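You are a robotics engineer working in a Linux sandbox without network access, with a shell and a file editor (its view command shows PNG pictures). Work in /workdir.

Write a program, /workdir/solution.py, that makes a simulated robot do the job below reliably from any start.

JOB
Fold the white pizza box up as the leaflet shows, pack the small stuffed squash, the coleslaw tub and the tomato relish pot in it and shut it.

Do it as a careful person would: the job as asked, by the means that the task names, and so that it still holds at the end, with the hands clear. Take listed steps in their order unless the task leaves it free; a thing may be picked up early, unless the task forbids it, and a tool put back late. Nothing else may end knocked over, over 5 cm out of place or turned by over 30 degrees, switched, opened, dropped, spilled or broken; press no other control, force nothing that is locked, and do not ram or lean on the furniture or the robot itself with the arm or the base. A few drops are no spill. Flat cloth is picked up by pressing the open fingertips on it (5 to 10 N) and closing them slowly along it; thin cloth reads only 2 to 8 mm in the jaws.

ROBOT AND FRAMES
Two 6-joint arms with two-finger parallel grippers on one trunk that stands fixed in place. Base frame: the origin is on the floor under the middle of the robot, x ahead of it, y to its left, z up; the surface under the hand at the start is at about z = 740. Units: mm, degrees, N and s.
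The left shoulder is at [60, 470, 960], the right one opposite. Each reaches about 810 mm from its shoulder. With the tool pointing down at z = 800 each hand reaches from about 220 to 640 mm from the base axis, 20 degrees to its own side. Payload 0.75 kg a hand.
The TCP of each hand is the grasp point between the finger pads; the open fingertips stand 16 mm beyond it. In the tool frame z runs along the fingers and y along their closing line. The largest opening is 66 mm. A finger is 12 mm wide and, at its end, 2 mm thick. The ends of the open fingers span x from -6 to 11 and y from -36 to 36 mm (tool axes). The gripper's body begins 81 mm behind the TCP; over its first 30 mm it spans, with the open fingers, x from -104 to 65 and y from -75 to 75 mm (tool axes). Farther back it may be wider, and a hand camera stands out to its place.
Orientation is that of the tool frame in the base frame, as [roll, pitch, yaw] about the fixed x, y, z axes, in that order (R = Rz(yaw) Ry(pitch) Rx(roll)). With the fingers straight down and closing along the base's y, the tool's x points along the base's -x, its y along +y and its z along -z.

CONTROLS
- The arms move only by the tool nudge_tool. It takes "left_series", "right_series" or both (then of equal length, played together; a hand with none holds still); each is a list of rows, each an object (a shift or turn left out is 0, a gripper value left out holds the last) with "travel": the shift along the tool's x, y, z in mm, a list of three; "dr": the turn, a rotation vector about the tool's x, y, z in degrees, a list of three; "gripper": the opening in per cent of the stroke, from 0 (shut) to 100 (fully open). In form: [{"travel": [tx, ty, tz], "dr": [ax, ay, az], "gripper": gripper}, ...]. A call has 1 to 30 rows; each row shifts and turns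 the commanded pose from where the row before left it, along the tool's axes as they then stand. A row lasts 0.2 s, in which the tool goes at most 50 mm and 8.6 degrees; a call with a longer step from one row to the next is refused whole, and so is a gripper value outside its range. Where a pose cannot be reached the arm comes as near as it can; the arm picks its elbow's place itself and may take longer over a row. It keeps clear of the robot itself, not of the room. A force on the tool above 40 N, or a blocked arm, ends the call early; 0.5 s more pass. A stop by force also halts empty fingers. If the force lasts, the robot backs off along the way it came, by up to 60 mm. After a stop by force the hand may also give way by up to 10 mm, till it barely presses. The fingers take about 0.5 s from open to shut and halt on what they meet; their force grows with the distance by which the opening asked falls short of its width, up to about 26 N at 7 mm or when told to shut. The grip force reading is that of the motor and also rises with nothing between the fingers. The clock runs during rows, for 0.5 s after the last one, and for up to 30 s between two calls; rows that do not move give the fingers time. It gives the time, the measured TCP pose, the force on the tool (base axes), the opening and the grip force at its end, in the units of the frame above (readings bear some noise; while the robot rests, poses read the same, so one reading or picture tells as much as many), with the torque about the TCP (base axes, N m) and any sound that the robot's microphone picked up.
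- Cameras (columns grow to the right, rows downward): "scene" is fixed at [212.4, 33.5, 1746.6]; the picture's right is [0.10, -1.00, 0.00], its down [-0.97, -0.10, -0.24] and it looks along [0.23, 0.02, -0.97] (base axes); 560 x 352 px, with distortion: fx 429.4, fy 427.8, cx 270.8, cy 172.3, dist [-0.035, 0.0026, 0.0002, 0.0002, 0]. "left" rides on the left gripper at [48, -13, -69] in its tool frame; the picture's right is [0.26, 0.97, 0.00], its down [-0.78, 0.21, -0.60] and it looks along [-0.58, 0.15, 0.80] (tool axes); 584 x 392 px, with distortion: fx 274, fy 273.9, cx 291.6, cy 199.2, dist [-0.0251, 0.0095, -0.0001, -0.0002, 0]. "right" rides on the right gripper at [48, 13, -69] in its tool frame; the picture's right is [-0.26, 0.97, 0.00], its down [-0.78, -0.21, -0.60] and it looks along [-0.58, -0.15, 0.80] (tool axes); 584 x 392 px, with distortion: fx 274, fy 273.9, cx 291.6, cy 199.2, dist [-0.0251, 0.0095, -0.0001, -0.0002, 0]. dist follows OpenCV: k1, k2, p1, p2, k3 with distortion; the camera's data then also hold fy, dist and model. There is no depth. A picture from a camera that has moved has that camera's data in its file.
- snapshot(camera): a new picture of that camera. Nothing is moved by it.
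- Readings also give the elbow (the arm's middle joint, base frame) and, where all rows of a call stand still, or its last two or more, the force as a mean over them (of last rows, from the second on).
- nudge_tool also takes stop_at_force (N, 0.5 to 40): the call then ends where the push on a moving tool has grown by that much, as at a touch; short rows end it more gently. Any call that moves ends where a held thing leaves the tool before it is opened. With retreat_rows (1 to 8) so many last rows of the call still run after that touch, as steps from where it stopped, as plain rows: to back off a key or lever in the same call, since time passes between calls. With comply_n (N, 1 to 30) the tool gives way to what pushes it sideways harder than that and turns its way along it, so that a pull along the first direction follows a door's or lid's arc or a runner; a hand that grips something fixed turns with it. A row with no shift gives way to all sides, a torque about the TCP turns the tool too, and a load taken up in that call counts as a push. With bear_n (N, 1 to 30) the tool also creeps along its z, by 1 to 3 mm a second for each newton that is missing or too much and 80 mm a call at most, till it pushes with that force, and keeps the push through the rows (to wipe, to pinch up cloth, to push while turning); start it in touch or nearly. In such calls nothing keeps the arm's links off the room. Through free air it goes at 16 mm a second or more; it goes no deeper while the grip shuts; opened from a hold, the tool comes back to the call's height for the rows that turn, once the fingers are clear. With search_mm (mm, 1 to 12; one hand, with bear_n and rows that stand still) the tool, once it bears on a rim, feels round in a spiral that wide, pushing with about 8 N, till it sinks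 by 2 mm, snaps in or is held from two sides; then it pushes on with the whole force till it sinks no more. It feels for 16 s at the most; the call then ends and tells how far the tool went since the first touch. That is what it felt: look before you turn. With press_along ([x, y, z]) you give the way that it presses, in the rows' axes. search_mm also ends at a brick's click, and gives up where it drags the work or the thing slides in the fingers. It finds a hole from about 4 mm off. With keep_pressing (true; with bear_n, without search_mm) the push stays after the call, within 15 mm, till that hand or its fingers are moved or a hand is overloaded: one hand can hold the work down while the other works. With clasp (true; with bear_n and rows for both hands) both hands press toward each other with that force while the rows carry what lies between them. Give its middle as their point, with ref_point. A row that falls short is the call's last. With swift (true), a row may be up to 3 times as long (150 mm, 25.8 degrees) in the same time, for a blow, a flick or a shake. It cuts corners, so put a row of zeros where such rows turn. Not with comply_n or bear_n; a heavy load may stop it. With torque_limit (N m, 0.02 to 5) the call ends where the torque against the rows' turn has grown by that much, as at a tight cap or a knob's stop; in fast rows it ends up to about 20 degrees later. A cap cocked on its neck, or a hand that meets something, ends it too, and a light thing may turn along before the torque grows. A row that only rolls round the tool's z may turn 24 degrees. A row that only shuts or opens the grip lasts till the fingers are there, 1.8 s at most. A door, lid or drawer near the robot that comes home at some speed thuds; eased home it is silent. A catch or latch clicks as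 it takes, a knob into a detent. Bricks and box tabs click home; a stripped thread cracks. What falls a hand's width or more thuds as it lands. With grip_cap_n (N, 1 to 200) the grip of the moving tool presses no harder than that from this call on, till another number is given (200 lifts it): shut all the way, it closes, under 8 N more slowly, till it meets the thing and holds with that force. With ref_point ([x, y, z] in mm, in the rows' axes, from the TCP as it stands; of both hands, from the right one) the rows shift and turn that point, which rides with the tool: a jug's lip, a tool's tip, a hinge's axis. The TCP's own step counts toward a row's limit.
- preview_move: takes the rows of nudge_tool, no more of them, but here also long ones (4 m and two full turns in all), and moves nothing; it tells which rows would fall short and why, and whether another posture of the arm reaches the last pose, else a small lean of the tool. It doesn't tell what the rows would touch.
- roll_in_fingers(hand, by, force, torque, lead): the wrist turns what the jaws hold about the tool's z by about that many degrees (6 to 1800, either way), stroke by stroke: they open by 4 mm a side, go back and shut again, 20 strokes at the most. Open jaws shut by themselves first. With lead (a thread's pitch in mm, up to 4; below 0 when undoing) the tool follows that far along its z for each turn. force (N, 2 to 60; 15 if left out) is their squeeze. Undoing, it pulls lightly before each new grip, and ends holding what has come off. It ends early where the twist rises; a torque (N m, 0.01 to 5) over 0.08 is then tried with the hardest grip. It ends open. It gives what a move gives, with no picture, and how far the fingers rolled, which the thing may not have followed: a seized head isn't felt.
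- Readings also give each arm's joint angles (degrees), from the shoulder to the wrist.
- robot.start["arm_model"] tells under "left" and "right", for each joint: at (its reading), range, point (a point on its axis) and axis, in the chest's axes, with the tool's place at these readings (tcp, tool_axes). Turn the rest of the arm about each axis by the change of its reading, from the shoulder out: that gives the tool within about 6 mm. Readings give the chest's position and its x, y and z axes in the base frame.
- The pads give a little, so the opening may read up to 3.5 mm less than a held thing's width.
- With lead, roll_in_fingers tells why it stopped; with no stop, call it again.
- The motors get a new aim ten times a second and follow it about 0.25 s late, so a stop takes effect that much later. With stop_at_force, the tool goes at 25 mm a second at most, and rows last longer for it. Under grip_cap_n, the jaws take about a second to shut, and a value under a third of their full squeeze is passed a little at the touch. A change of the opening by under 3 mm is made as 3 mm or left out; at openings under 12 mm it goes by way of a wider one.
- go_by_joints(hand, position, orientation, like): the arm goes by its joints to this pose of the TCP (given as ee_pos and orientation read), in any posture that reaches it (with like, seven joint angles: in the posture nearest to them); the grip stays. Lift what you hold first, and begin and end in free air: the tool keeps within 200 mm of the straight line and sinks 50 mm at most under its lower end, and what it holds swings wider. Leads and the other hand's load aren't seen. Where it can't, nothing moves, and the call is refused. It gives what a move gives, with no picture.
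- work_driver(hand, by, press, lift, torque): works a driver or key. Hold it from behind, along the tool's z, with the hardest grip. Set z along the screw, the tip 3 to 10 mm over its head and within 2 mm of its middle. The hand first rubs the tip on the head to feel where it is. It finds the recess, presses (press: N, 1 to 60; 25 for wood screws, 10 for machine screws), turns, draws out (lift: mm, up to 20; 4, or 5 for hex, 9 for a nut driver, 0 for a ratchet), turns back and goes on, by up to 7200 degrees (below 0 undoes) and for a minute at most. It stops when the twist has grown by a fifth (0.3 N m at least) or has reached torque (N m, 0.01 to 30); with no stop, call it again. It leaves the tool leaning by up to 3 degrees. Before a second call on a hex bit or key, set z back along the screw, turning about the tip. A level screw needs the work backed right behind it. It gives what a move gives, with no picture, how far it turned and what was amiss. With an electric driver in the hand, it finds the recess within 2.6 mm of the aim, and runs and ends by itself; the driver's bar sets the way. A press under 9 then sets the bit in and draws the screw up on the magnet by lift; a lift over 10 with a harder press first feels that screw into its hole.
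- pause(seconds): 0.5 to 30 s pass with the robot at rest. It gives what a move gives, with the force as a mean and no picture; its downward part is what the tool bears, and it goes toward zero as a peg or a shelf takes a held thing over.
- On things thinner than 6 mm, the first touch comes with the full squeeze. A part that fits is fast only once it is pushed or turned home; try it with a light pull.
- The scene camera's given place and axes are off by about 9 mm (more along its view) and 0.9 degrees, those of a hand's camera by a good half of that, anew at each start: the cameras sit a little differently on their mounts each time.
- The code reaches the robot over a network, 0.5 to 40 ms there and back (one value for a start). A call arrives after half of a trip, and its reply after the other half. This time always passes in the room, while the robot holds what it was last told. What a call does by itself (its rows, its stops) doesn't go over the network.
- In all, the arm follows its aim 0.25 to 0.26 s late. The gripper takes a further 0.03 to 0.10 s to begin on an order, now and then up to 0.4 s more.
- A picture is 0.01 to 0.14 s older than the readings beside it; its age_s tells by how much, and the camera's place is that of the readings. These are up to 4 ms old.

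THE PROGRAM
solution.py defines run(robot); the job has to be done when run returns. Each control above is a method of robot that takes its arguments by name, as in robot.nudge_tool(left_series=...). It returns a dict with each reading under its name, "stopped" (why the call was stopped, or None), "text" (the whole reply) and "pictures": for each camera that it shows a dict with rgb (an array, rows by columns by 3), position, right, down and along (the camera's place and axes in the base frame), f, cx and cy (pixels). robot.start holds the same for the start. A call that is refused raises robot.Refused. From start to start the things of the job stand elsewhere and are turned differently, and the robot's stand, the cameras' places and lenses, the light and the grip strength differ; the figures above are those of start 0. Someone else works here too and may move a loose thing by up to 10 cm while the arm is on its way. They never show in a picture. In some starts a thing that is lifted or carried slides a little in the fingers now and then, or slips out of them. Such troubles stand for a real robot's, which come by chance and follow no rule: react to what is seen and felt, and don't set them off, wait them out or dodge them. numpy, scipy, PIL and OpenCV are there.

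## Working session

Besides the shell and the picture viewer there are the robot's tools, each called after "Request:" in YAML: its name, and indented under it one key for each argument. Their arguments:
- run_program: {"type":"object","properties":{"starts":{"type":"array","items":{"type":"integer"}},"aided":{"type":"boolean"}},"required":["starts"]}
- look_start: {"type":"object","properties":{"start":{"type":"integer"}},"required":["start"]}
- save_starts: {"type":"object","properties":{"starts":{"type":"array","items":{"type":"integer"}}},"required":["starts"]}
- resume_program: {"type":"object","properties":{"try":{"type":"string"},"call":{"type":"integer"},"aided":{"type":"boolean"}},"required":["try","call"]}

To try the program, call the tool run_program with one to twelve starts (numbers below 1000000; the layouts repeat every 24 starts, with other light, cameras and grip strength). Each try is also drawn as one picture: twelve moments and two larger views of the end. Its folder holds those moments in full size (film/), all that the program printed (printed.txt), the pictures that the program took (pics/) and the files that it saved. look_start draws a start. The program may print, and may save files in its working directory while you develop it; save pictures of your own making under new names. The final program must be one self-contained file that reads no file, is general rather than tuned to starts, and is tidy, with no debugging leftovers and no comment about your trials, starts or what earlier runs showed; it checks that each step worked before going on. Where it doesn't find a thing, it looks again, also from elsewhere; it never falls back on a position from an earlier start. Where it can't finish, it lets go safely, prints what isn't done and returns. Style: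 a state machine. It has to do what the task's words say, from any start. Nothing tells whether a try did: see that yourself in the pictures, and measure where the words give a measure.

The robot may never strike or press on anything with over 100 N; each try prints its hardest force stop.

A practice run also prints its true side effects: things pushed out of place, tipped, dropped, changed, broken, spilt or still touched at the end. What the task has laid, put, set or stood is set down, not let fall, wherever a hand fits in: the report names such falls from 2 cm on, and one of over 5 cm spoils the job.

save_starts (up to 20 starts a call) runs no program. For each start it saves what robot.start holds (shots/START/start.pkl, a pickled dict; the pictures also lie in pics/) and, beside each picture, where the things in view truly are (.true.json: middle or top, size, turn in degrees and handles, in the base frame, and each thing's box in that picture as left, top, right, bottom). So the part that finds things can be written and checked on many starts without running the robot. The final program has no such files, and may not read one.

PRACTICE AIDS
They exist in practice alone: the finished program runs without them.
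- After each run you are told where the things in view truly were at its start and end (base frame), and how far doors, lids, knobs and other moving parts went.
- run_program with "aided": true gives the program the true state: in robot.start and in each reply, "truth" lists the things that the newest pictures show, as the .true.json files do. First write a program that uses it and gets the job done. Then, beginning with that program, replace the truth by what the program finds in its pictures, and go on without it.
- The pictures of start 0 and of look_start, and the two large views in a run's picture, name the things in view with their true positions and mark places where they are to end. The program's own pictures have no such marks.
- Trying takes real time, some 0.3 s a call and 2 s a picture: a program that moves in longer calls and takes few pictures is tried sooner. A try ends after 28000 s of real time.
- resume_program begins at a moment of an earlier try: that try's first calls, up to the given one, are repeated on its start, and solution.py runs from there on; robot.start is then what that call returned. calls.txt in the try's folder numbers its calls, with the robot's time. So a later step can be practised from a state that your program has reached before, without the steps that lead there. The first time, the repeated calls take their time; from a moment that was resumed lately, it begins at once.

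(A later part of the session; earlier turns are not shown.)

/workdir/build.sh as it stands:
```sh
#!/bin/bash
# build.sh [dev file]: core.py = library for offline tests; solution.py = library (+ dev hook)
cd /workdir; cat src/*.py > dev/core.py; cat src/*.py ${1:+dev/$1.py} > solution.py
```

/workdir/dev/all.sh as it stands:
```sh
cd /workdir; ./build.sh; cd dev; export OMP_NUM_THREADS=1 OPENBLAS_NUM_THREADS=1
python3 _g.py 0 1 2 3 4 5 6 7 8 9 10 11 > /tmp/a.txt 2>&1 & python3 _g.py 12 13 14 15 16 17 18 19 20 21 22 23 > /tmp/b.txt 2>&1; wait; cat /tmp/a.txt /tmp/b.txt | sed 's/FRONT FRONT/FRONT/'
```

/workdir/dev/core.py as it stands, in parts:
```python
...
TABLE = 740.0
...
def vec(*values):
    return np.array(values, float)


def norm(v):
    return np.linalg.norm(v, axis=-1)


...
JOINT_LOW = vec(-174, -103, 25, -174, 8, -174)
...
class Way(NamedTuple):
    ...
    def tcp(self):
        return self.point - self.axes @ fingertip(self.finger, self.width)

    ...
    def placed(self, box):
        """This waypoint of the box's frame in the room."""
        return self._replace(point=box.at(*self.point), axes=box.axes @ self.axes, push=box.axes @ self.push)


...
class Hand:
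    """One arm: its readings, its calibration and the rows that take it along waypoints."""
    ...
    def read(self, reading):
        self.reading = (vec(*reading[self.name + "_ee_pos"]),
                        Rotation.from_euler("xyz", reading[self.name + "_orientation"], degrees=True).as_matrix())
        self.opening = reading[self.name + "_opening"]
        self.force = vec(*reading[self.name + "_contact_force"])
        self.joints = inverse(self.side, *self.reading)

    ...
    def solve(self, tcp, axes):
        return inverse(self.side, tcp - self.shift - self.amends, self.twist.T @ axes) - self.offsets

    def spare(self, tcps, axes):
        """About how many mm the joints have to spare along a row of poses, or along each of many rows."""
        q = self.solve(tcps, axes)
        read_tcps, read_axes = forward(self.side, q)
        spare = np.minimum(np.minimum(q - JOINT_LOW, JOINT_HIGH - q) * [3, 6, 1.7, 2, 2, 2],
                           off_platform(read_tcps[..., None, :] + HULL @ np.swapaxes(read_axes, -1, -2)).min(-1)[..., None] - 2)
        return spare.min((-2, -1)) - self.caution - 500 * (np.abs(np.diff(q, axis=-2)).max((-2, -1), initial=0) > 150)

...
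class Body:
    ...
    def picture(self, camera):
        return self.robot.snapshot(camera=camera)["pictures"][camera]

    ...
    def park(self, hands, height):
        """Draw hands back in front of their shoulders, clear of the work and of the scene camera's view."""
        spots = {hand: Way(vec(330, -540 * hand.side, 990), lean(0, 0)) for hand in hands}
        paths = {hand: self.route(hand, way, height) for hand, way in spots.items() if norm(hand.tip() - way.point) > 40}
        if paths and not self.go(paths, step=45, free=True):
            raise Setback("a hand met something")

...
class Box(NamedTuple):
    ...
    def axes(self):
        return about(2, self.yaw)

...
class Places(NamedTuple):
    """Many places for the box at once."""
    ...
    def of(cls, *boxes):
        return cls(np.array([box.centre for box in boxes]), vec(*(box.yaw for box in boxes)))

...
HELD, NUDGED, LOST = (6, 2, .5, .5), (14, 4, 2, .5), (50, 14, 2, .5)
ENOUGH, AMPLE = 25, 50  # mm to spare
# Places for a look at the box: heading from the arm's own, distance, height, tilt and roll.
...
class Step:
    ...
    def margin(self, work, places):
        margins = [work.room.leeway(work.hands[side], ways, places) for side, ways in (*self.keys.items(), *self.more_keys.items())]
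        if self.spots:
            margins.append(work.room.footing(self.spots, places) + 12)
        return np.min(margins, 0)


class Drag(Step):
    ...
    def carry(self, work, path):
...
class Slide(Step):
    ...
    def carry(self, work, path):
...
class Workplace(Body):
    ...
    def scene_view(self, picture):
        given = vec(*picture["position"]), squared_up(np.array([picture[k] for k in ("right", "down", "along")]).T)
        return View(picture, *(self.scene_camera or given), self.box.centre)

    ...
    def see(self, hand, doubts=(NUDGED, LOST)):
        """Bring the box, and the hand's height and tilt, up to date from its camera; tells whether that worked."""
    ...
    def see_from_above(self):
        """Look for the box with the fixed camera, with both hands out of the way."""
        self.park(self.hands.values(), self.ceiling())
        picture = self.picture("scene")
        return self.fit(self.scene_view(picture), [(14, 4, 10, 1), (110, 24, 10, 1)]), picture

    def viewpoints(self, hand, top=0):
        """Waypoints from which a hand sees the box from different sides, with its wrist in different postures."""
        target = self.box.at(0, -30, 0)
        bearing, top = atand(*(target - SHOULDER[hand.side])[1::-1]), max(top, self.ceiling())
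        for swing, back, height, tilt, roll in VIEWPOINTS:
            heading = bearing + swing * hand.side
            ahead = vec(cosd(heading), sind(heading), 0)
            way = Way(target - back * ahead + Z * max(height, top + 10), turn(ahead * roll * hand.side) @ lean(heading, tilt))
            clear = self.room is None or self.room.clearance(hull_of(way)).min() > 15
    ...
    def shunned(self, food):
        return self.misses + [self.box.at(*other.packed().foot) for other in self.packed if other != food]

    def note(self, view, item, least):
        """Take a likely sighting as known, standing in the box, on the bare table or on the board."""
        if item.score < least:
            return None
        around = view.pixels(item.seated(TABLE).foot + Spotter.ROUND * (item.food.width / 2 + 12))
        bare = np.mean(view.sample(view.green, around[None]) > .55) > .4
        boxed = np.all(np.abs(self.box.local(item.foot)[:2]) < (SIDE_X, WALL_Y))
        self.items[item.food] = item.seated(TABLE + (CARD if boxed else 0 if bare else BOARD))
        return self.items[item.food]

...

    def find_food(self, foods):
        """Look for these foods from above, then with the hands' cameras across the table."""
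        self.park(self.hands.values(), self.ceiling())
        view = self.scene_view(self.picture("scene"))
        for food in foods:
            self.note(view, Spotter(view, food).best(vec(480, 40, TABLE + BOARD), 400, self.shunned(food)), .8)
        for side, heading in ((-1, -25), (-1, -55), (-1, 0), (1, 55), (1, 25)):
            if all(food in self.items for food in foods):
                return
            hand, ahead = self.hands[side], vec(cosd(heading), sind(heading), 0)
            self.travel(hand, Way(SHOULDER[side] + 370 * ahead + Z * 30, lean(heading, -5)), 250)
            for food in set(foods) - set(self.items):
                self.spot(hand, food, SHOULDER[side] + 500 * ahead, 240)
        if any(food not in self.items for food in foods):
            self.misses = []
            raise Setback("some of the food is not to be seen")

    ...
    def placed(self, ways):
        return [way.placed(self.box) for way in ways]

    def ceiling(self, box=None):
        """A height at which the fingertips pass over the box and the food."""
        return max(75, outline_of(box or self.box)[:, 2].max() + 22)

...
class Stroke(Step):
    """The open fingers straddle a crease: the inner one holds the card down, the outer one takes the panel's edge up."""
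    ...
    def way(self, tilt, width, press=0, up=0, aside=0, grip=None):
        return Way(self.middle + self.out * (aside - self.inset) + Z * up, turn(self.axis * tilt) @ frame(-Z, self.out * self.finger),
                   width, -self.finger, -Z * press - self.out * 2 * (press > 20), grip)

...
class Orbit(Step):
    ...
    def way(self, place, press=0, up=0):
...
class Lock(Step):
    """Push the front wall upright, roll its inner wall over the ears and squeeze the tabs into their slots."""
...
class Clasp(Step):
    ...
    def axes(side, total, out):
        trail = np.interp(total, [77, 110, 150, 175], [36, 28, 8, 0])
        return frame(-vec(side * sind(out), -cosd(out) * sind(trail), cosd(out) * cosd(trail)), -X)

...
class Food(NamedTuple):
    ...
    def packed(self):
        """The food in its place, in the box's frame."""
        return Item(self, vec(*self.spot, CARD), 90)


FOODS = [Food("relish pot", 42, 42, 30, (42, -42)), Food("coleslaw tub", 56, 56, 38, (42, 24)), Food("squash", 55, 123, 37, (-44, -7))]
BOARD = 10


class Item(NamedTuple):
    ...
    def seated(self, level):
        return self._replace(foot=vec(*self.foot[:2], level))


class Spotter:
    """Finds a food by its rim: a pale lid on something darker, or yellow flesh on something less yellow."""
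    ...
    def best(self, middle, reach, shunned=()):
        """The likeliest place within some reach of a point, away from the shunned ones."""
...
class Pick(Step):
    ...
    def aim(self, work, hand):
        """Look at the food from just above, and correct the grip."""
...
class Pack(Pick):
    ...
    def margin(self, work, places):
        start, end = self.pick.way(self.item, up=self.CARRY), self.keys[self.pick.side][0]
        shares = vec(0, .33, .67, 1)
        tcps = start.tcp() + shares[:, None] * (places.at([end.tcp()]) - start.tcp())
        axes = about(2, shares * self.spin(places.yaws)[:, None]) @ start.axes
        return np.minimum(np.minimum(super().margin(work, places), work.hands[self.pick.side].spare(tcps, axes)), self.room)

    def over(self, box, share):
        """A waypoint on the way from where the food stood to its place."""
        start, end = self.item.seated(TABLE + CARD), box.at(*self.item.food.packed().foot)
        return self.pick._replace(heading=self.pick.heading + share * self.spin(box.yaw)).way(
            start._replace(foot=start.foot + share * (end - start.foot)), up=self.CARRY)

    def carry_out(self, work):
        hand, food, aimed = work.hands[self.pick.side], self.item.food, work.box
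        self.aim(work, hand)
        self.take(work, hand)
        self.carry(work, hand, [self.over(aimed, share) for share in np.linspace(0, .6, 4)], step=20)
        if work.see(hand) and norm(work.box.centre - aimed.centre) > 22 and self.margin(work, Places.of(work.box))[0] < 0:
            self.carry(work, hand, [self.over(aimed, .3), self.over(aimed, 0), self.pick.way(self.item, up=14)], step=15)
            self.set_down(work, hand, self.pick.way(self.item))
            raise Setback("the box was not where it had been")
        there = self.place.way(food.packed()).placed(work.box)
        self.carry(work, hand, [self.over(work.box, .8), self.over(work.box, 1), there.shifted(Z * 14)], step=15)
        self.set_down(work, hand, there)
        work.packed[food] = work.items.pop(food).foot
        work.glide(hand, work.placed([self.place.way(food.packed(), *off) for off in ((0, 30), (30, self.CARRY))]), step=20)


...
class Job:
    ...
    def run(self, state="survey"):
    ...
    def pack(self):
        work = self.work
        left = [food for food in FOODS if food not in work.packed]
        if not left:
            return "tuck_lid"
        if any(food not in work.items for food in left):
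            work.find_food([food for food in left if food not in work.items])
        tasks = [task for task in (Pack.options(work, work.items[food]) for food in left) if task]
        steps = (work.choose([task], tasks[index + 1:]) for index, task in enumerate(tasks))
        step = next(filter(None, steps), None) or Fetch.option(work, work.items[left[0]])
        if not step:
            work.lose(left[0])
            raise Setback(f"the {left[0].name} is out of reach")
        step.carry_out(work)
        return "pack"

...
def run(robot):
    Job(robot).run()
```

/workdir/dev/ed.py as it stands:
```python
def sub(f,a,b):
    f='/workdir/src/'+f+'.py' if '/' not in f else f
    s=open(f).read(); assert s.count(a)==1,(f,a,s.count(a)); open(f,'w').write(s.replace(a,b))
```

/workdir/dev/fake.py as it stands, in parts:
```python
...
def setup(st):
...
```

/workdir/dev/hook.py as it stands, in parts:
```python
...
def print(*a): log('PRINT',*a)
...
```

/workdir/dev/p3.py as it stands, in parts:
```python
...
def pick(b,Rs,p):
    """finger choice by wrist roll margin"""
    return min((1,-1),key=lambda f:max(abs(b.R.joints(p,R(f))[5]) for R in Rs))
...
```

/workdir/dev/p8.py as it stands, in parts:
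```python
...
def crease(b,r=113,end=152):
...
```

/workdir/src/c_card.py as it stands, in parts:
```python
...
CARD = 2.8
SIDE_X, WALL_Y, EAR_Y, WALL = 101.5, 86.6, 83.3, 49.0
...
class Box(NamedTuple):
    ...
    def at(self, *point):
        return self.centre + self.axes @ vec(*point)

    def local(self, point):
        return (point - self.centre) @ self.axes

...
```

View /workdir/v/m.png

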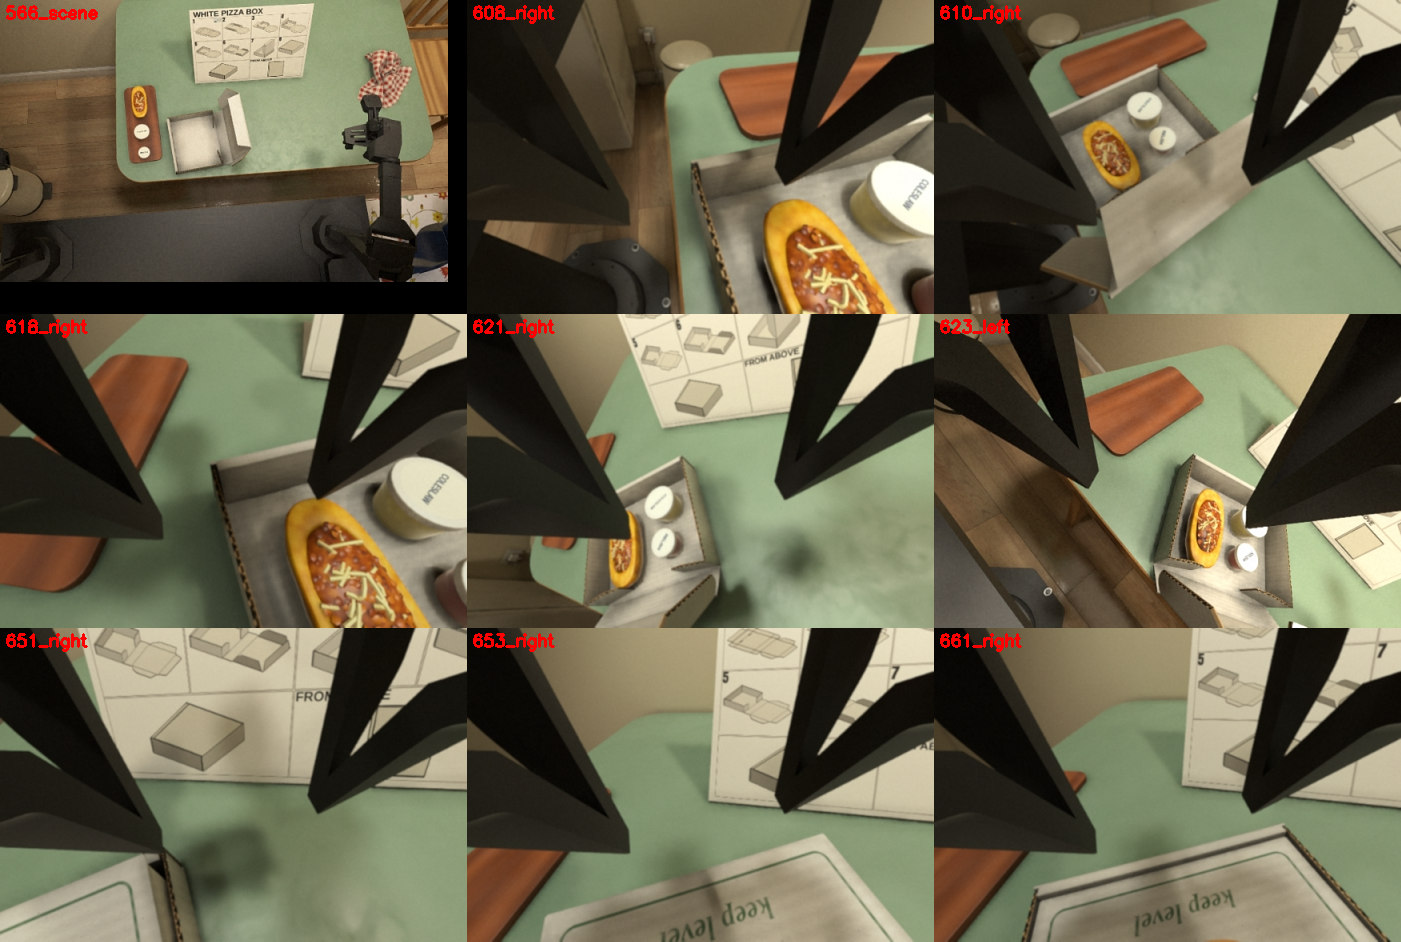

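```bash
cd /workdir/dev; cat > _f.py <<'E'
from ed import sub
sub('f_work','''        picture = self.picture("scene")
        return self.fit(self.scene_view(picture), [(14, 4, 10, 1), (110, 24, 10, 1)]), picture
''','''        picture = self.picture("scene")
        return self.fit(self.scene_view(picture), FROM_ABOVE), picture

    def moved_meanwhile(self):
        """Glance at the box from above, with the hands where they are; tells whether it is somewhere else now."""
        fit = self.fit(self.scene_view(self.picture("scene")), FROM_ABOVE)
        moved = fit and fit.share > .7 and (norm(fit.box.centre - self.box.centre) > 12 or abs(fit.box.yaw - self.box.yaw) > 6)
        if moved:
            self.box = self.box._replace(centre=fit.box.centre, yaw=fit.box.yaw)
        return moved
''')
sub('f_work','''ENOUGH, AMPLE =''','''FROM_ABOVE = (14, 4, 10, 1), (110, 24, 10, 1)
ENOUGH, AMPLE =''')
sub('f_work','''    def find_food(self, foods):''','''    def check_packing(self):
        """From above, a food that shows better elsewhere than in its place is not packed after all."""
        self.park(self.hands.values(), self.ceiling())
        view = self.scene_view(self.picture("scene"))
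        for food in list(self.packed):
            spotter, place = Spotter(view, food), self.box.at(*food.packed().foot)
            item = spotter.best(TABLE_MIDDLE, 400, self.shunned(food))
            if not self.box.holds(item.foot) and self.note(view, item, max(.75, spotter.best(place, 24).score + .15)):
                del self.packed[food]

    def find_food(self, foods):''')
sub('f_work','''best(vec(480, 40, TABLE + BOARD), 400, self.shunned(food)), .8)''','''best(TABLE_MIDDLE, 400, self.shunned(food)), .72)''')
sub('f_work','''        boxed = np.all(np.abs(self.box.local(item.foot)[:2]) < (SIDE_X, WALL_Y))
        self.items[item.food] = item.seated(TABLE + (CARD if boxed else 0 if bare else BOARD))''','''        self.items[item.food] = item.seated(TABLE + (CARD if self.box.holds(item.foot) else 0 if bare else BOARD))''')
sub('i_pack','''BOARD = 10
''','''BOARD = 10
TABLE_MIDDLE = vec(480, 40, TABLE + BOARD)
''')
sub('i_pack','''        self.carry(work, hand, [self.over(aimed, share) for share in np.linspace(0, .6, 4)], step=20)
        if work.see(hand) and norm(work.box.centre - aimed.centre) > 22 and self.margin(work, Places.of(work.box))[0] < 0:
            self.carry(work, hand, [self.over(aimed, .3), self.over(aimed, 0), self.pick.way(self.item, up=14)], step=15)''',
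'''        self.carry(work, hand, [self.over(aimed, share) for share in (0, .2, .4)], step=20)
        if work.moved_meanwhile() and self.margin(work, Places.of(work.box))[0] < 0:
            self.carry(work, hand, [self.over(aimed, .2), self.over(aimed, 0), self.pick.way(self.item, up=14)], step=15)''')
sub('i_pack','''[self.over(work.box, .8), self.over(work.box, 1), there''','''[*(self.over(work.box, share) for share in (.6, .8, 1)), there''')
sub('j_main','''        if not left:
            return "tuck_lid"
''','''        if not left:
            work.check_packing()
            return "tuck_lid" if len(work.packed) == len(FOODS) else "pack"
''')
E
python3 _f.py; cd ..; cat src/c_card.py | sed -n 1,180p; cat dev/_g.py; ls dev/*.py
```

```text
# ---------------------------------------------------------------- the box

CARD = 2.8
SIDE_X, WALL_Y, EAR_Y, WALL = 101.5, 86.6, 83.3, 49.0
LID_X, LID_LENGTH = 97.3, 163.1
(BASE, NEAR_SIDE, FAR_SIDE, NEAR_FRONT_EAR, FAR_FRONT_EAR, NEAR_BACK_EAR, FAR_BACK_EAR,
 FRONT, TOP, INNER, BACK, LID, NEAR_WING, FAR_WING, FLAP) = range(15)
SIDES = {-1: NEAR_SIDE, 1: FAR_SIDE}
WINGS = {-1: NEAR_WING, 1: FAR_WING}
EARS = {(-1, 1): NEAR_FRONT_EAR, (1, 1): FAR_FRONT_EAR, (-1, -1): NEAR_BACK_EAR, (1, -1): FAR_BACK_EAR}


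class Panel(NamedTuple):
    """A panel of the flat blank: x points away from the robot and y to the front wall."""
    parent: int
    crease: np.ndarray
    out: np.ndarray
    outline: np.ndarray


def blank():
    def panel(parent, crease, out, outline, sx=1):
        flip = vec(sx, 1, 1)
        return Panel(parent, vec(*crease, CARD / 2) * flip, out * flip, (np.array(outline) * flip[:2])[::sx])

    def strip(near, near_y, far, far_y):
        return [(near, near_y), (far, far_y), (-far, far_y), (-near, near_y)]

    def pair(parent, crease, out, outline):
        return [panel(parent[sx] if isinstance(parent, dict) else parent, crease, out, outline, sx)
                for sx in (-1, 1)]

    return [
        panel(BASE, (0, 0), X, strip(SIDE_X, -WALL_Y, SIDE_X, WALL_Y)),
        *pair(BASE, (SIDE_X, 0), X, [(SIDE_X, -EAR_Y), (150.1, -EAR_Y), (150.1, EAR_Y), (SIDE_X, EAR_Y)]),
        *pair(SIDES, (126, EAR_Y), Y, [(104.4, EAR_Y), (148.2, EAR_Y), (148.2, 122), (138.2, 142.4), (104.4, 142.4)]),
        *pair(SIDES, (126, -EAR_Y), -Y,
              [(104.4, -140.1), (138.3, -140.1), (148.2, -120), (148.2, -EAR_Y), (104.4, -EAR_Y)]),
        panel(BASE, (0, WALL_Y), Y, strip(SIDE_X, WALL_Y, SIDE_X, 135.6)),
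        panel(FRONT, (0, 135.6), Y, strip(98.5, 135.6, 98.1, 142.4)),
        panel(TOP, (0, 142.4), Y, strip(98.1, 142.4, 95.7, 188.6)),
        panel(BASE, (0, -WALL_Y), -Y, strip(SIDE_X, -135.6, SIDE_X, -WALL_Y)),
        panel(BACK, (0, -135.6), -Y, strip(LID_X, -298.7, LID_X, -135.6)),
        *pair(LID, (LID_X, -232), X, [(LID_X, -292), (137.5, -276), (137.5, -186.5), (128.5, -169.5), (121, -158),
                                      (113, -149.5), (105, -144.5), (LID_X, -142.6)]),
        panel(LID, (0, -298.7), -Y, strip(80.4, -339.2, 92, -298.7))]


PANELS = blank()
TABS = [np.array([(39, 188.6), (73, 188.6), (73, 191.5), (39, 191.5)])[::sx] * (sx, 1) for sx in (-1, 1)]
SLOTS = [np.array([(38, 77), (38, 81.5), (74, 81.5), (74, 77)])[::sx] * (sx, 1) for sx in (-1, 1)]


def carried_by():
    """Which panels (rows) each crease (columns) carries."""
    table = np.eye(len(PANELS))
    for index, panel in enumerate(PANELS):
        table[index] = np.maximum(table[index], table[panel.parent])
    table[:, BASE] = 0
    return table


CARRIED = carried_by()


class Box(NamedTuple):
    """Where the box lies, how far each crease is bent, and how well that is known."""
    centre: np.ndarray
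    yaw: float
    angles: np.ndarray = np.zeros(len(PANELS))
    doubts: np.ndarray = np.full(len(PANELS), .7)

    @property
    def axes(self):
        return about(2, self.yaw)

    def at(self, *point):
        return self.centre + self.axes @ vec(*point)

    def local(self, point):
        return (point - self.centre) @ self.axes

    def bent(self, panel, angle, doubt):
        angles, doubts = self.angles.copy(), self.doubts.copy()
        angles[panel], doubts[panel] = angle, doubt
        return self._replace(angles=angles, doubts=doubts)

    def moved(self, shift, spin=0, pivot=None):
        pivot = self.centre if pivot is None else vec(*pivot[:2], TABLE)
        centre = pivot + about(2, spin) @ (self.centre - pivot) + vec(*shift[:2], 0)
        return self._replace(centre=centre, yaw=self.yaw + spin)

    def frames(self):
        """Origin and axes that take each panel from the flat blank to where it is."""
        bends = turn(np.cross([panel.out for panel in PANELS], Z) * self.angles[:, None])
        origins, axes = [self.centre], [self.axes]
        for panel, bend in zip(PANELS[1:], bends[1:]):
            origins.append(origins[panel.parent] + axes[panel.parent] @ (panel.crease - bend @ panel.crease))
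            axes.append(axes[panel.parent] @ bend)
        return np.array(origins), np.array(axes)


def front_locked(box):
    return box.angles[[FRONT, TOP, INNER]].sum() > 255


def lid_angle(box):
    return box.angles[BACK] + box.angles[LID]


class Sheet:
    """The card as convex plates, with points along their edges and across their faces."""

    PLANES = 10

    def __init__(self):
        plates = list(enumerate(panel.outline for panel in PANELS)) + [(INNER, tab) for tab in TABS]
        self.owner = np.array([index for index, _ in plates])
        planes, marks, spots = [], [], []
        for index, outline in plates:
            sides = []
            for a, b in self._sides(outline):
                crease = self._crease(index, a, b)
                out = np.cross(unit(b - a), Z)
                sides.append((*out, out @ a, crease is None))
                for point in self._along(a, b):
                    marks.append((index, BASE, *point, *unit(b - a)))
                    if crease != index:
                        marks.append((index, crease or BASE, *(point + CARD * Z), *unit(b - a)))
            planes.append(([(*Z, CARD, 0), (*-Z, 0, 0)] + sides * 2)[:self.PLANES])
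            middle = outline.mean(0)
            spots += [(index, *(middle + share * (corner - middle)), CARD / 2)
                      for corner in outline for share in (.4, .8) if np.ptp(outline, axis=0).min() > 20]
        self.first_slot = len(marks)
        marks += [(BASE, BASE, *(point + CARD * Z), *unit(b - a))
                  for slot in SLOTS for a, b in self._sides(slot) for point in self._along(a, b)]
        planes, marks, spots = np.array(planes), np.array(marks), np.array(spots)
        self.normals, self.offsets, self.cut = planes[..., :3], planes[..., 3], planes[..., 4] > 0
        self.panel, self.valley = marks[:, 0].astype(int), marks[:, 1].astype(int)
        self.points, self.tangents = marks[:, 2:5], marks[:, 5:]
        self.spot_panel, self.spots = spots[:, 0].astype(int), spots[:, 1:]

    @staticmethod
    def _sides(outline):
        corners = np.column_stack([outline, np.zeros(len(outline))])
        return zip(corners, np.roll(corners, -1, 0))

    @staticmethod
    def _along(a, b):
        count = int(round(norm(b - a) / 8))
        return [a + (b - a) * (k + .5) / count for k in range(count)]

    @staticmethod
    def _crease(index, a, b):
        """The panel whose crease runs along this side, if any."""
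        for other, panel in enumerate(PANELS):
            if other != BASE and index in (other, panel.parent):
                if max(abs((end - panel.crease) @ panel.out) for end in (a, b)) < .1:
                    return other
        return None

    def shades(self, frames, eye, rays):
        """How far each ray goes until it meets card, and about how dark the card looks there."""
        origins, axes = frames[0][self.owner], frames[1][self.owner]
        normals = np.einsum("kij,kmj->kmi", axes, self.normals)
        room = self.offsets - np.einsum("kmi,ki->km", normals, eye - origins)
        rate = np.einsum("kmi,ni->mkn", normals.astype("f4"), rays.astype("f4"), optimize=True) + np.float32(1e-9)
        reach = room.T[..., None].astype("f4") / rate
        entries = np.where(rate < 0, reach, np.float32(-1))
        entry = entries.max(0)
        entry[(entry > np.where(rate > 0, reach, np.float32(1e9)).min(0)) | (entry < 0)] = 1e9
        plate, each = entry.argmin(0), np.arange(len(rays))
        plane = entries[:, plate, each].argmax(0)
        upward = normals[plate, np.minimum(plane, 1), 2]
        return entry[plate, each], np.where(self.cut[plate, plane], 1.3, np.minimum(.55 * (1 - upward), .75))


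SHEET = Sheet()
import sys,traceback
import fake
from fake import *
_lg=Workplace.let_go
def lg(s):
    tb=traceback.extract_tb(sys.exc_info()[2]); OUT.append('['+'<'.join('%s:%d'%(f.name,f.lineno) for f in tb[::-1][:6] if f.name not in('g','rows','_row','go','move'))+']'); raise SystemExit
Workplace.let_go=lg
for st in [int(a) for a in sys.argv[1:]] or range(24):
    OUT.clear(); t0=time.process_time(); job=setup(st); b=job.work.box
    try: job.run('raise_sides')
    except SystemExit: pass
    print(st,*OUT,'calls %d cpu %.0f'%(job.work.robot.calls,time.process_time()-t0))
dev/_f.py
dev/_g.py
dev/_h.py
dev/_i.py
dev/core.py
dev/dry.py
dev/e1.py
dev/e10.py
dev/e11.py
dev/e12.py
dev/e13.py
dev/e14.py
dev/e15.py
dev/e16.py
dev/e17.py
dev/e18.py
dev/e19.py
dev/e2.py
dev/e20.py
dev/e21.py
dev/e22.py
dev/e23.py
dev/e24.py
dev/e25.py
dev/e26.py
dev/e27.py
dev/e28.py
dev/e29.py
dev/e3.py
dev/e30.py
dev/e31.py
dev/e32.py
dev/e33.py
dev/e34.py
dev/e35.py
dev/e36.py
dev/e37.py
dev/e38.py
dev/e39.py
dev/e4.py
dev/e40.py
dev/e41.py
dev/e42.py
dev/e43.py
dev/e44.py
dev/e45.py
dev/e46.py
dev/e47.py
dev/e5.py
dev/e6.py
dev/e7.py
dev/e8.py
dev/e9.py
dev/ed.py
dev/fake.py
dev/fing.py
dev/fing2.py
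dev/flat.py
dev/fr.py
dev/g1.py
dev/g2.py
dev/g3.py
dev/hook.py
dev/ik.py
dev/kfit.py
dev/kfit2.py
dev/kfit3.py
dev/kin.py
dev/lag.py
dev/lib0.py
dev/lib1.py
dev/lib2.py
dev/lib4.py
dev/lib5.py
dev/p3.py
dev/p4.py
dev/p5.py
dev/p6.py
dev/p7.py
dev/p8.py
dev/p9.py
dev/q2.py
dev/rect.py
dev/refine.py
dev/sh.py
dev/sp.py
dev/sq.py
dev/sq2.py
dev/stiff.py
dev/t1.py
dev/t2.py
dev/t3.py
dev/t4.py
dev/t5.py
dev/t6.py
dev/tab.py
dev/tf.py
dev/tf2.py
dev/x1.py
```

```bash
cd /workdir/dev; cat > _f.py <<'E'
from ed import sub
sub('c_card','''    def bent(self, panel''','''    def holds(self, point):
        return np.all(np.abs(self.local(point)[:2]) < (SIDE_X, WALL_Y))

    def bent(self, panel''')
E
python3 _f.py; cat fake.py; cat _h.py _i.py | head -60
```

```text
# planner dry run with a perfect robot: fake.py [-v] starts...
from core import *
import core,pickle,sys,time,glob,json
np.set_printoptions(precision=0,suppress=True,linewidth=200)
class Robot:
    class Refused(Exception): pass
    def __init__(s,st):
        s.start=pickle.load(open(f'../shots/{st}/start.pkl','rb')); s.t=0; s.calls=0
        s.p={h:[vec(*s.start[h+'_ee_pos']),Rotation.from_euler('xyz',s.start[h+'_orientation'],degrees=True).as_matrix(),66.] for h in('left','right')}
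    def reply(s):
        r=dict(text='',stopped=None); s.calls+=1
        for h,(p,R,w) in s.p.items(): r.update({h+'_ee_pos':p,h+'_orientation':Rotation.from_matrix(R).as_euler('xyz',degrees=True),h+'_opening':w,h+'_contact_force':[0,0,0]})
        return r
    def pause(s,seconds): s.t+=seconds; return s.reply()
    def nudge_tool(s,**k):
        for h in s.p:
            for row in k.get(h+'_series',[]):
                p,R,w=s.p[h]; s.p[h]=[p+R@row['travel'],R@turn(row.get('dr',[0,0,0])),max(row['gripper']*.66,3) if 'gripper' in row else w]
        s.t+=.5+.2*max(len(v) for n,v in k.items() if n.endswith('series')); return s.reply()
core.COMPLIANCE[:]=0; core.BACKLASH[:]=1e-6
def see(s,hand,doubts=None): s.box=s.box._replace(doubts=np.full(15,1.)); s.robot.t+=1; return True
Workplace.see=see
def expect(s,panel,angle,beside=()):
    b=s.box; a=b.angles[panel]
    if panel in(1,2):
        angle=min(angle,83); b=b.moved(b.axes@X*(4 if panel==1 else -7))
    if panel==7: angle=min(angle,44); b=b.moved(b.axes@Y*-5)
    s.box=b.bent(panel,angle,1)
Workplace.expect=expect
core.Stroke.rock=lambda s,w:-2.4
_l=Lock.carry_out
def lock(s,w):
    _l(s,w)
Lock.carry_out=lock
Workplace.align=lambda s,h:None
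def decide(s,h,sh): s.box=sh[0]._replace(doubts=np.full(15,1.))
Workplace.decide=decide
def calibrate(s,h):
    n=len(list(s.viewpoints(h))); h.calibrated=True
    if n<5: OUT.append('views%d'%n)
Workplace.calibrate=calibrate
def find_food(s,foods):
    s.park(s.hands.values(),s.ceiling())
    for f in foods: s.items[f]=s.true[f]
Workplace.find_food=find_food
Workplace.spot=lambda s,h,f,n,r:s.items[f]
def take(s,w,h):
    w.glide(h,[s.pick.way(s.item)]); OUT.append('%s%s%d/%d'%(s.item.food.name[:2]+'F'*isinstance(s,Fetch),h.name[0].upper(),s.pick.tilt,s.pick.roll)); return 50
Pick.take=take
Pick.carry=lambda s,w,h,ways,**k:w.move(h,ways)
_seat=Lock.seat
def seat(s,w): _seat(s,w); w.heard='click'
Lock.seat=seat
core.print=lambda *a:OUT.append('"%s"'%a[0][-34:]) if 'shut.' not in a[0] and not (OUT and OUT[-1][1:-1]==a[0][-34:]) else 0
V='-v' in sys.argv; OUT=[]
_c=Workplace.choose
def choose(s,t,l=()):
    st=_c(s,t,l)
    if not st: return st
    m=st.margin(s,Places.of(s.box))[0]; n=type(st).__name__[:4]+str(getattr(st,'crease',[''])[0])
    if V: print('   ',n,'%.0f'%m,s.box.centre[:2],round(s.box.yaw))
    if m<25: OUT.append('%s!%.0f'%(n,m))
    return st
Workplace.choose=choose
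for c in(Drag,Slide):
    def wrap_(f):
        def g(s,w,p): OUT.append('>%.0f,%.0f,%.0f'%(*p[-1].centre[:2],p[-1].yaw)); return f(s,w,p)
        return g
    c.carry=wrap_(c.carry)
for n,f in list(vars(Job).items()):
    if callable(f) and f.__code__.co_argcount==1 and n[0]!='_' and n!='locked':
        def w_(f,n):
            def g(s):
                if getattr(s,'now',0)!=n: s.now=n; OUT.append(n.split('_')[-1][:5].upper())
                return f(s)
            return g
        setattr(Job,n,w_(f,n))
def setup(st):
    job=Job(Robot(st)); w=job.work; T=json.load(open(f'../shots/{st}/pics/000_scene.true.json'))['things']; b=T[0]; w.box=Box(vec(*b['centre'][:2],740),wrap(b['yaw']-180)); job.T=T
    f=sorted(sum((glob.glob(f'../runs/*_start{st+24*k}/room.pkl') for k in range(1)),[]))
    if f: w.room=Room.__new__(Room); vars(w.room).update(pickle.load(open(f[-1],'rb')))
    else:
        from t4 import room_for
        w.room=Room(w.box,[room_for(st)[2]])
    w.true={}
    for g in glob.glob(f'../shots/{st}/pics/*.true.json'):
        for t in json.load(open(g))['things']:
            for f in FOODS:
                if f.name in t['name']: w.true[f]=Item(f,vec(*t['centre'][:2],750),t['yaw']+90)
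    w.park(w.hands.values(),80); return job
if __name__=='__main__':
  for st in [int(a) for a in sys.argv[1:] if a!='-v'] or range(24):
    OUT.clear(); t0=time.process_time(); job=setup(st); b=job.work.box; job.run('raise_sides'); print(st,b.centre[:2],round(b.yaw),*OUT,'t=%.0f calls %d cpu %.1f'%(job.work.robot.t,job.work.robot.calls,time.process_time()-t0))
import sys
from fake import *
import fake
_mr=Workplace.make_room
def mr(s,tasks,later,margin):
    r=_mr(s,tasks,later,margin)
    if not r:
        print('FAIL at',s.box.centre,s.box.yaw,'margin',margin,s.box.angles)
        car=s.carriers(); P=Places.around(s.box,True); be=s.room.berth(s.box,P); print('berth',be[0],'carriers',s.margins(car,Places.of(s.box))[:,0])
        P=P.some(be>min(0,be[0]-3)); be=be[be>min(0,be[0]-3)]; eff=s.roads(car,P)[0][:len(be)]; print('places',len(be),'reached',np.isfinite(eff).sum())
        for t in tasks:
            m=s.margins(t,P).max(0); print(' task',getattr(t[0],'corner',0),getattr(t[0],'crease',[0])[0],[(P.centres[i][:2].tolist(),round(P.yaws[i]),round(m[i]),round(be[i]),round(min(eff[i],9999))) for i in np.argsort(-m)[:4]], 'reached best',m[np.isfinite(eff)&(be>0)].max(initial=-99))
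    return r
Workplace.make_room=mr
def lg(s): raise SystemExit
Workplace.let_go=lg
for st in map(int,sys.argv[1:]):
    job=setup(st); print(st)
    try: job.run('raise_sides')
    except SystemExit: pass
from fake import *
job=setup(22); w=job.work; h=w.right
for c in ((384,-250,-10),(391,-250,-2),(378,-350,-12),(360,-400,-12)):
  b=Box(vec(*c[:2],740),c[2]).bent(1,83,1).bent(2,83,1); print(c,'berth',w.room.berth(b,Places.of(b)))
  for o in Orbit.options((-1,1)):
    for way in o.keys[1]:
        p=way.placed(b); q=h.solve(p.tcp(),p.axes); hp=p.tcp()+HULL@p.axes.T; k=off_platform(hp).argmin()
        print('  ',o.finger,q,'plat',off_platform(hp).min().round(),HULL[k],hp[k],'room',w.room.clearance(hull_of(p)).min().round()+8)
```

```bash
cd /workdir/dev; python3 - <<'E'
s=open('fake.py').read()
s=s.replace("if panel==7: angle=min(angle,44); b=b.moved(b.axes@Y*-5)","if panel==7: angle=min(angle,48); b=b.moved(b.axes@Y*-5)")
s=s.replace("Workplace.align=lambda s,h:None","Workplace.align=lambda s,h:None\nWorkplace.moved_meanwhile=lambda s:False\nWorkplace.check_packing=lambda s:None\n_pu=Lock.push_up\nLock.push_up=lambda s,w:(_pu(s,w),True)[1]\n_fe=Lock.free_ears\nLock.free_ears=lambda s,w:(_fe(s,w),True)[1]")
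open('fake.py','w').write(s)
E
time bash all.sh | cut -c1-330
```

```text
0 SIDES >389,-216,-5 >421,-194,-25 EARS >364,-220,5 ROLL FRONT FRONT EARS FLAPS >467,-87,-15 LID PACK >359,13,-5 reL14/0 coL0/0 sqL0/0 LID >371,-127,-55 LID HANDS calls 398 cpu 11
1 SIDES >407,-233,11 >464,-258,-39 EARS ROLL >428,-288,1 FRONT FRONT EARS FLAPS >405,-356,31 LID >393,-96,1 PACK >393,4,1 reL21/0 coL14/0 sqFL38/-18 sqL14/0 LID >417,-136,-59 LID HANDS calls 409 cpu 8
2 SIDES >428,-285,-24 EARS >407,-112,-14 ROLL >383,-192,16 FRONT FRONT EARS FLAPS >383,-115,6 LID PACK >347,5,-94 reL0/0 coL14/0 sqL0/0 LID >407,-115,-54 LID HANDS calls 400 cpu 7
3 SIDES >441,-229,-31 EARS ROLL >394,-257,-1 FRONT FRONT EARS FLAPS >369,-284,39 LID >357,-124,-1 PACK >357,16,-91 reL0/0 coL14/0 sqL0/0 LID >417,-124,-61 LID HANDS calls 398 cpu 13
4 SIDES >406,-90,-17 EARS >392,-221,23 >416,-101,3 ROLL >392,-201,23 FRONT FRONT EARS FLAPS LID >402,-102,3 PACK reR38/0 >354,-42,43 coL0/0 sqL14/0 LID >366,-142,-57 LID HANDS calls 407 cpu 7
5 SIDES >425,-269,-18 EARS >404,-294,42 >536,-434,42 ROLL FRONT FRONT EARS >367,-279,42 FLAPS LID >367,-119,2 PACK >307,-39,2 reL14/0 coL0/0 sqL0/-9 LID >343,-99,-48 LID HANDS calls 405 cpu 10
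6 SIDES EARS >434,-191,-27 ROLL >410,-251,3 FRONT FRONT EARS FLAPS >367,-298,43 LID >367,-118,3 PACK reR14/0 coR27/0 sqL27/0 LID >367,-138,-57 LID HANDS calls 393 cpu 7
7 SIDES >412,-164,-21 EARS >343,-209,9 ROLL FRONT FRONT EARS FLAPS >441,-35,-21 >465,5,-11 LID >405,-75,-11 PACK >357,5,-11 reL14/0 coL14/0 sqL0/0 LID >357,-155,-61 LID HANDS calls 404 cpu 11
8 SIDES Stro2!25 Stro2!25 Stro2!25 >369,-122,0 >357,-182,30 >387,-125,20 EARS >354,-180,30 >330,-120,20 >498,-400,40 ROLL FRONT FRONT EARS >410,-306,30 FLAPS >410,-26,-20 LID >374,-86,0 PACK >326,-26,-100 reL0/0 coL14/0 sqL0/0 LID >338,-166,-60 LID HANDS calls 429 cpu 10
9 SIDES >372,-201,-4 EARS >428,-219,-24 ROLL >416,-279,-4 FRONT FRONT EARS FLAPS >482,-146,-44 >518,-126,-34 LID >362,-126,6 PACK reR14/0 coR21/0 sqL27/0 LID >362,-166,-64 LID HANDS calls 404 cpu 6
10 SIDES >367,-146,-15 EARS >424,-139,-5 ROLL >388,-239,5 FRONT FRONT EARS FLAPS >444,-46,-25 >444,-46,-5 LID PACK reR27/0 >372,-46,-5 coL14/0 sqL14/0 LID >336,-126,-55 LID HANDS calls 404 cpu 7
11 SIDES >419,-135,-14 EARS >368,-188,16 ROLL FRONT FRONT EARS FLAPS >488,-72,-34 >512,-72,-24 LID >416,-72,-14 PACK >368,-12,-14 reL21/0 coL14/0 sqFL38/-9 sqL14/0 LID >404,-112,-54 LID HANDS calls 411 cpu 8
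12 SIDES >454,-224,-30 EARS >420,-272,0 ROLL FRONT FRONT EARS FLAPS >468,-79,-30 >516,-39,-10 LID >444,-79,10 PACK reR38/0 >408,-39,10 coL14/0 sqL21/0 LID >420,-139,-60 LID HANDS calls 405 cpu 10
13 SIDES >459,-188,23 >466,-205,23 >414,-182,13 EARS >446,-48,13 ROLL >446,-168,33 FRONT FRONT EARS FLAPS >422,-101,13 "the right arm does not reach there" [bear:393<bend:1511] calls 263 cpu 2
14 SIDES >413,-198,-21 EARS >355,-203,9 ROLL FRONT FRONT EARS FLAPS >477,-130,-41 >513,-110,-31 LID >381,-110,-1 PACK >321,-50,-11 reL21/0 coL14/0 sqL14/-9 LID >369,-150,-61 LID HANDS calls 404 cpu 8
15 SIDES >463,-187,20 >459,-184,20 >478,-262,-50 EARS >496,-160,0 ROLL >484,-200,30 FRONT FRONT EARS FLAPS >432,-96,10 LID PACK >384,24,0 reL14/0 coL0/0 sqL0/0 LID >432,-116,-60 LID HANDS calls 408 cpu 7
16 SIDES >358,-131,7 >438,-94,-23 EARS >333,-241,17 >309,-201,17 ROLL FRONT FRONT EARS FLAPS >382,-324,27 >382,-24,-13 LID PACK >358,-44,-33 >334,-24,-103 reL0/0 coL14/0 sqL0/0 LID >334,-104,-53 LID HANDS calls 417 cpu 9
17 SIDES >414,-167,13 >414,-204,-7 >382,-205,13 EARS >414,-51,3 ROLL >390,-151,33 FRONT FRONT EARS FLAPS >414,-104,13 >438,36,-17 >414,-24,13 LID PACK reL27/0 coL14/0 sqL14/0 LID >342,-84,-47 LID HANDS calls 414 cpu 5
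18 SIDES >467,-278,-41 EARS ROLL >410,-300,9 FRONT FRONT EARS FLAPS LID >399,-146,-11 PACK reR14/0 coR27/0 sqFL21/-18 sqR27/0 LID >387,-166,-61 LID HANDS calls 394 cpu 5
19 SIDES >359,-194,-6 EARS >427,-211,-26 ROLL >415,-251,4 FRONT FRONT EARS FLAPS >373,-418,24 LID >349,-138,4 PACK reR21/0 coR27/0 sqL27/0 LID >361,-178,-66 LID HANDS calls 398 cpu 6
20 SIDES >413,-204,-11 >458,-259,-31 EARS ROLL >411,-267,-1 FRONT FRONT EARS FLAPS >470,-74,-31 >530,-54,-11 LID >434,-74,9 PACK >410,6,-1 reL21/0 coL14/0 sqL14/0 LID >422,-134,-61 LID HANDS calls 410 cpu 14
21 SIDES >404,-55,6 Stro1!19 Stro1!13 >400,-54,6 Stro1!22 >440,-234,6 >384,-193,26 EARS >431,-46,6 ROLL >443,-226,16 FRONT FRONT EARS FLAPS >407,-30,6 LID PACK >383,-10,-4 reL21/0 coL14/0 sqL0/0 LID >383,-150,-64 LID HANDS calls 415 cpu 10
22 SIDES Stro2!21 >391,-231,-2 Stro1!8 Stro1!12 Stro1!16 Stro1!20 EARS >359,-312,8 >299,-352,8 >359,-252,-12 Orbi!17 ROLL FRONT FRONT EARS FLAPS >365,-437,18 LID >305,-157,8 PACK reR0/0 coR14/0 >353,-117,18 sqL27/0 LID >329,-197,-72 Clas!20 LID HANDS calls 410 cpu 6
23 SIDES >396,-187,8 >476,-211,-42 EARS >428,-282,28 ROLL FRONT FRONT EARS FLAPS >445,-79,8 >469,-79,-32 LID >433,-79,8 PACK >421,21,8 reL21/0 coL14/0 sqL0/0 LID >433,-119,-62 LID HANDS calls 409 cpu 12
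real	1m47.310s
user	3m16.249s
sys	0m3.820s
```

```bash
cd /workdir/dev; cat > _i.py <<'E'
from fake import *
import fake
_r=Hand._row
def r(s,aim,way):
    try: return _r(s,aim,way)
    except Setback:
        print(aim.joints, s.solve(way.tcp(),way.axes)); st=LAST[0]
        print(st.crease.panel,st.finger,st.inset,[s.solve(k.placed(job.work.box).tcp(),k.placed(job.work.box).axes) for k in st.keys[1]]); raise SystemExit
Hand._row=r
LAST=[0]
_co=Stroke.carry_out
def co(s,w): LAST[0]=s; return _co(s,w)
Stroke.carry_out=co
job=setup(13); job.run('raise_sides')
E
python3 _i.py
```

```text
[ 23.3  36.  105.  -45.5   8.  -36.1] [  23.7   35.6  108.6 -104.8    6.8   23.3]
13 -1 26.195428987966025 [array([ 20.3,  64.8,  41.1,   0.9,  81.1, -82.9]), array([ 21. ,  43.4,  66.9,   0. ,  69.7, -82. ]), array([ 22.8,  36.6,  99.6, -11.4,  20.6, -70.4]), array([  24.9,   35. ,  118. , -155.3,   21.2,   75. ])]
```

```bash
cd /workdir/dev; cat > _f.py <<'E'
from ed import sub
sub('b_arm','''        return spare.min((-2, -1)) - self.caution - 500 * (np.abs(np.diff(q, axis=-2)).max((-2, -1), initial=0) > 150)
''','''        wrist = q[..., 4] * np.exp(1j * np.radians(q[..., 3]))  # it must not pass through straight between two poses
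        bend = np.abs(wrist[..., :-1, None] + np.diff(wrist)[..., None] * [.25, .5, .75]).min((-2, -1), initial=90)
        flips = np.abs(np.diff(q, axis=-2)).max((-2, -1), initial=0) > 150
        return np.minimum(spare.min((-2, -1)), 4 * (bend - JOINT_LOW[4])) - self.caution - 500 * flips
''')
E
python3 _f.py; time bash all.sh | cut -c1-330 | grep '!\|"\|Error'; cd ..; ./build.sh hook
```

```text
8 SIDES Stro2!25 Stro2!25 Stro2!25 >369,-122,0 >357,-162,30 >387,-125,20 EARS >354,-180,30 >330,-120,20 >498,-400,40 ROLL FRONT FRONT EARS >410,-306,30 FLAPS >410,-26,-20 LID >374,-86,0 PACK >326,-26,-100 reL0/0 coL14/0 sqL0/0 LID >338,-166,-60 LID HANDS calls 429 cpu 10
21 SIDES >404,-55,6 Stro1!19 Stro1!13 >400,-54,6 Stro1!22 >440,-234,6 >360,-13,-14 EARS >441,-47,6 >357,-207,36 ROLL FRONT FRONT EARS FLAPS >432,-37,-24 LID >444,-77,6 PACK >372,-37,36 reL21/0 coL14/0 sqL14/0 LID >384,-117,-54 LID HANDS calls 423 cpu 9
22 SIDES Stro2!21 >391,-231,-2 Stro1!8 Stro1!12 Stro1!16 Stro1!20 EARS >359,-312,8 >299,-352,8 >359,-252,-12 Orbi!17 ROLL FRONT FRONT EARS FLAPS >365,-437,18 LID >305,-157,8 PACK reR0/0 coR14/0 >353,-117,18 sqL27/0 LID >329,-197,-72 Clas!20 LID HANDS calls 410 cpu 6
real	1m53.318s
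user	3m29.644s
sys	0m4.265s
```

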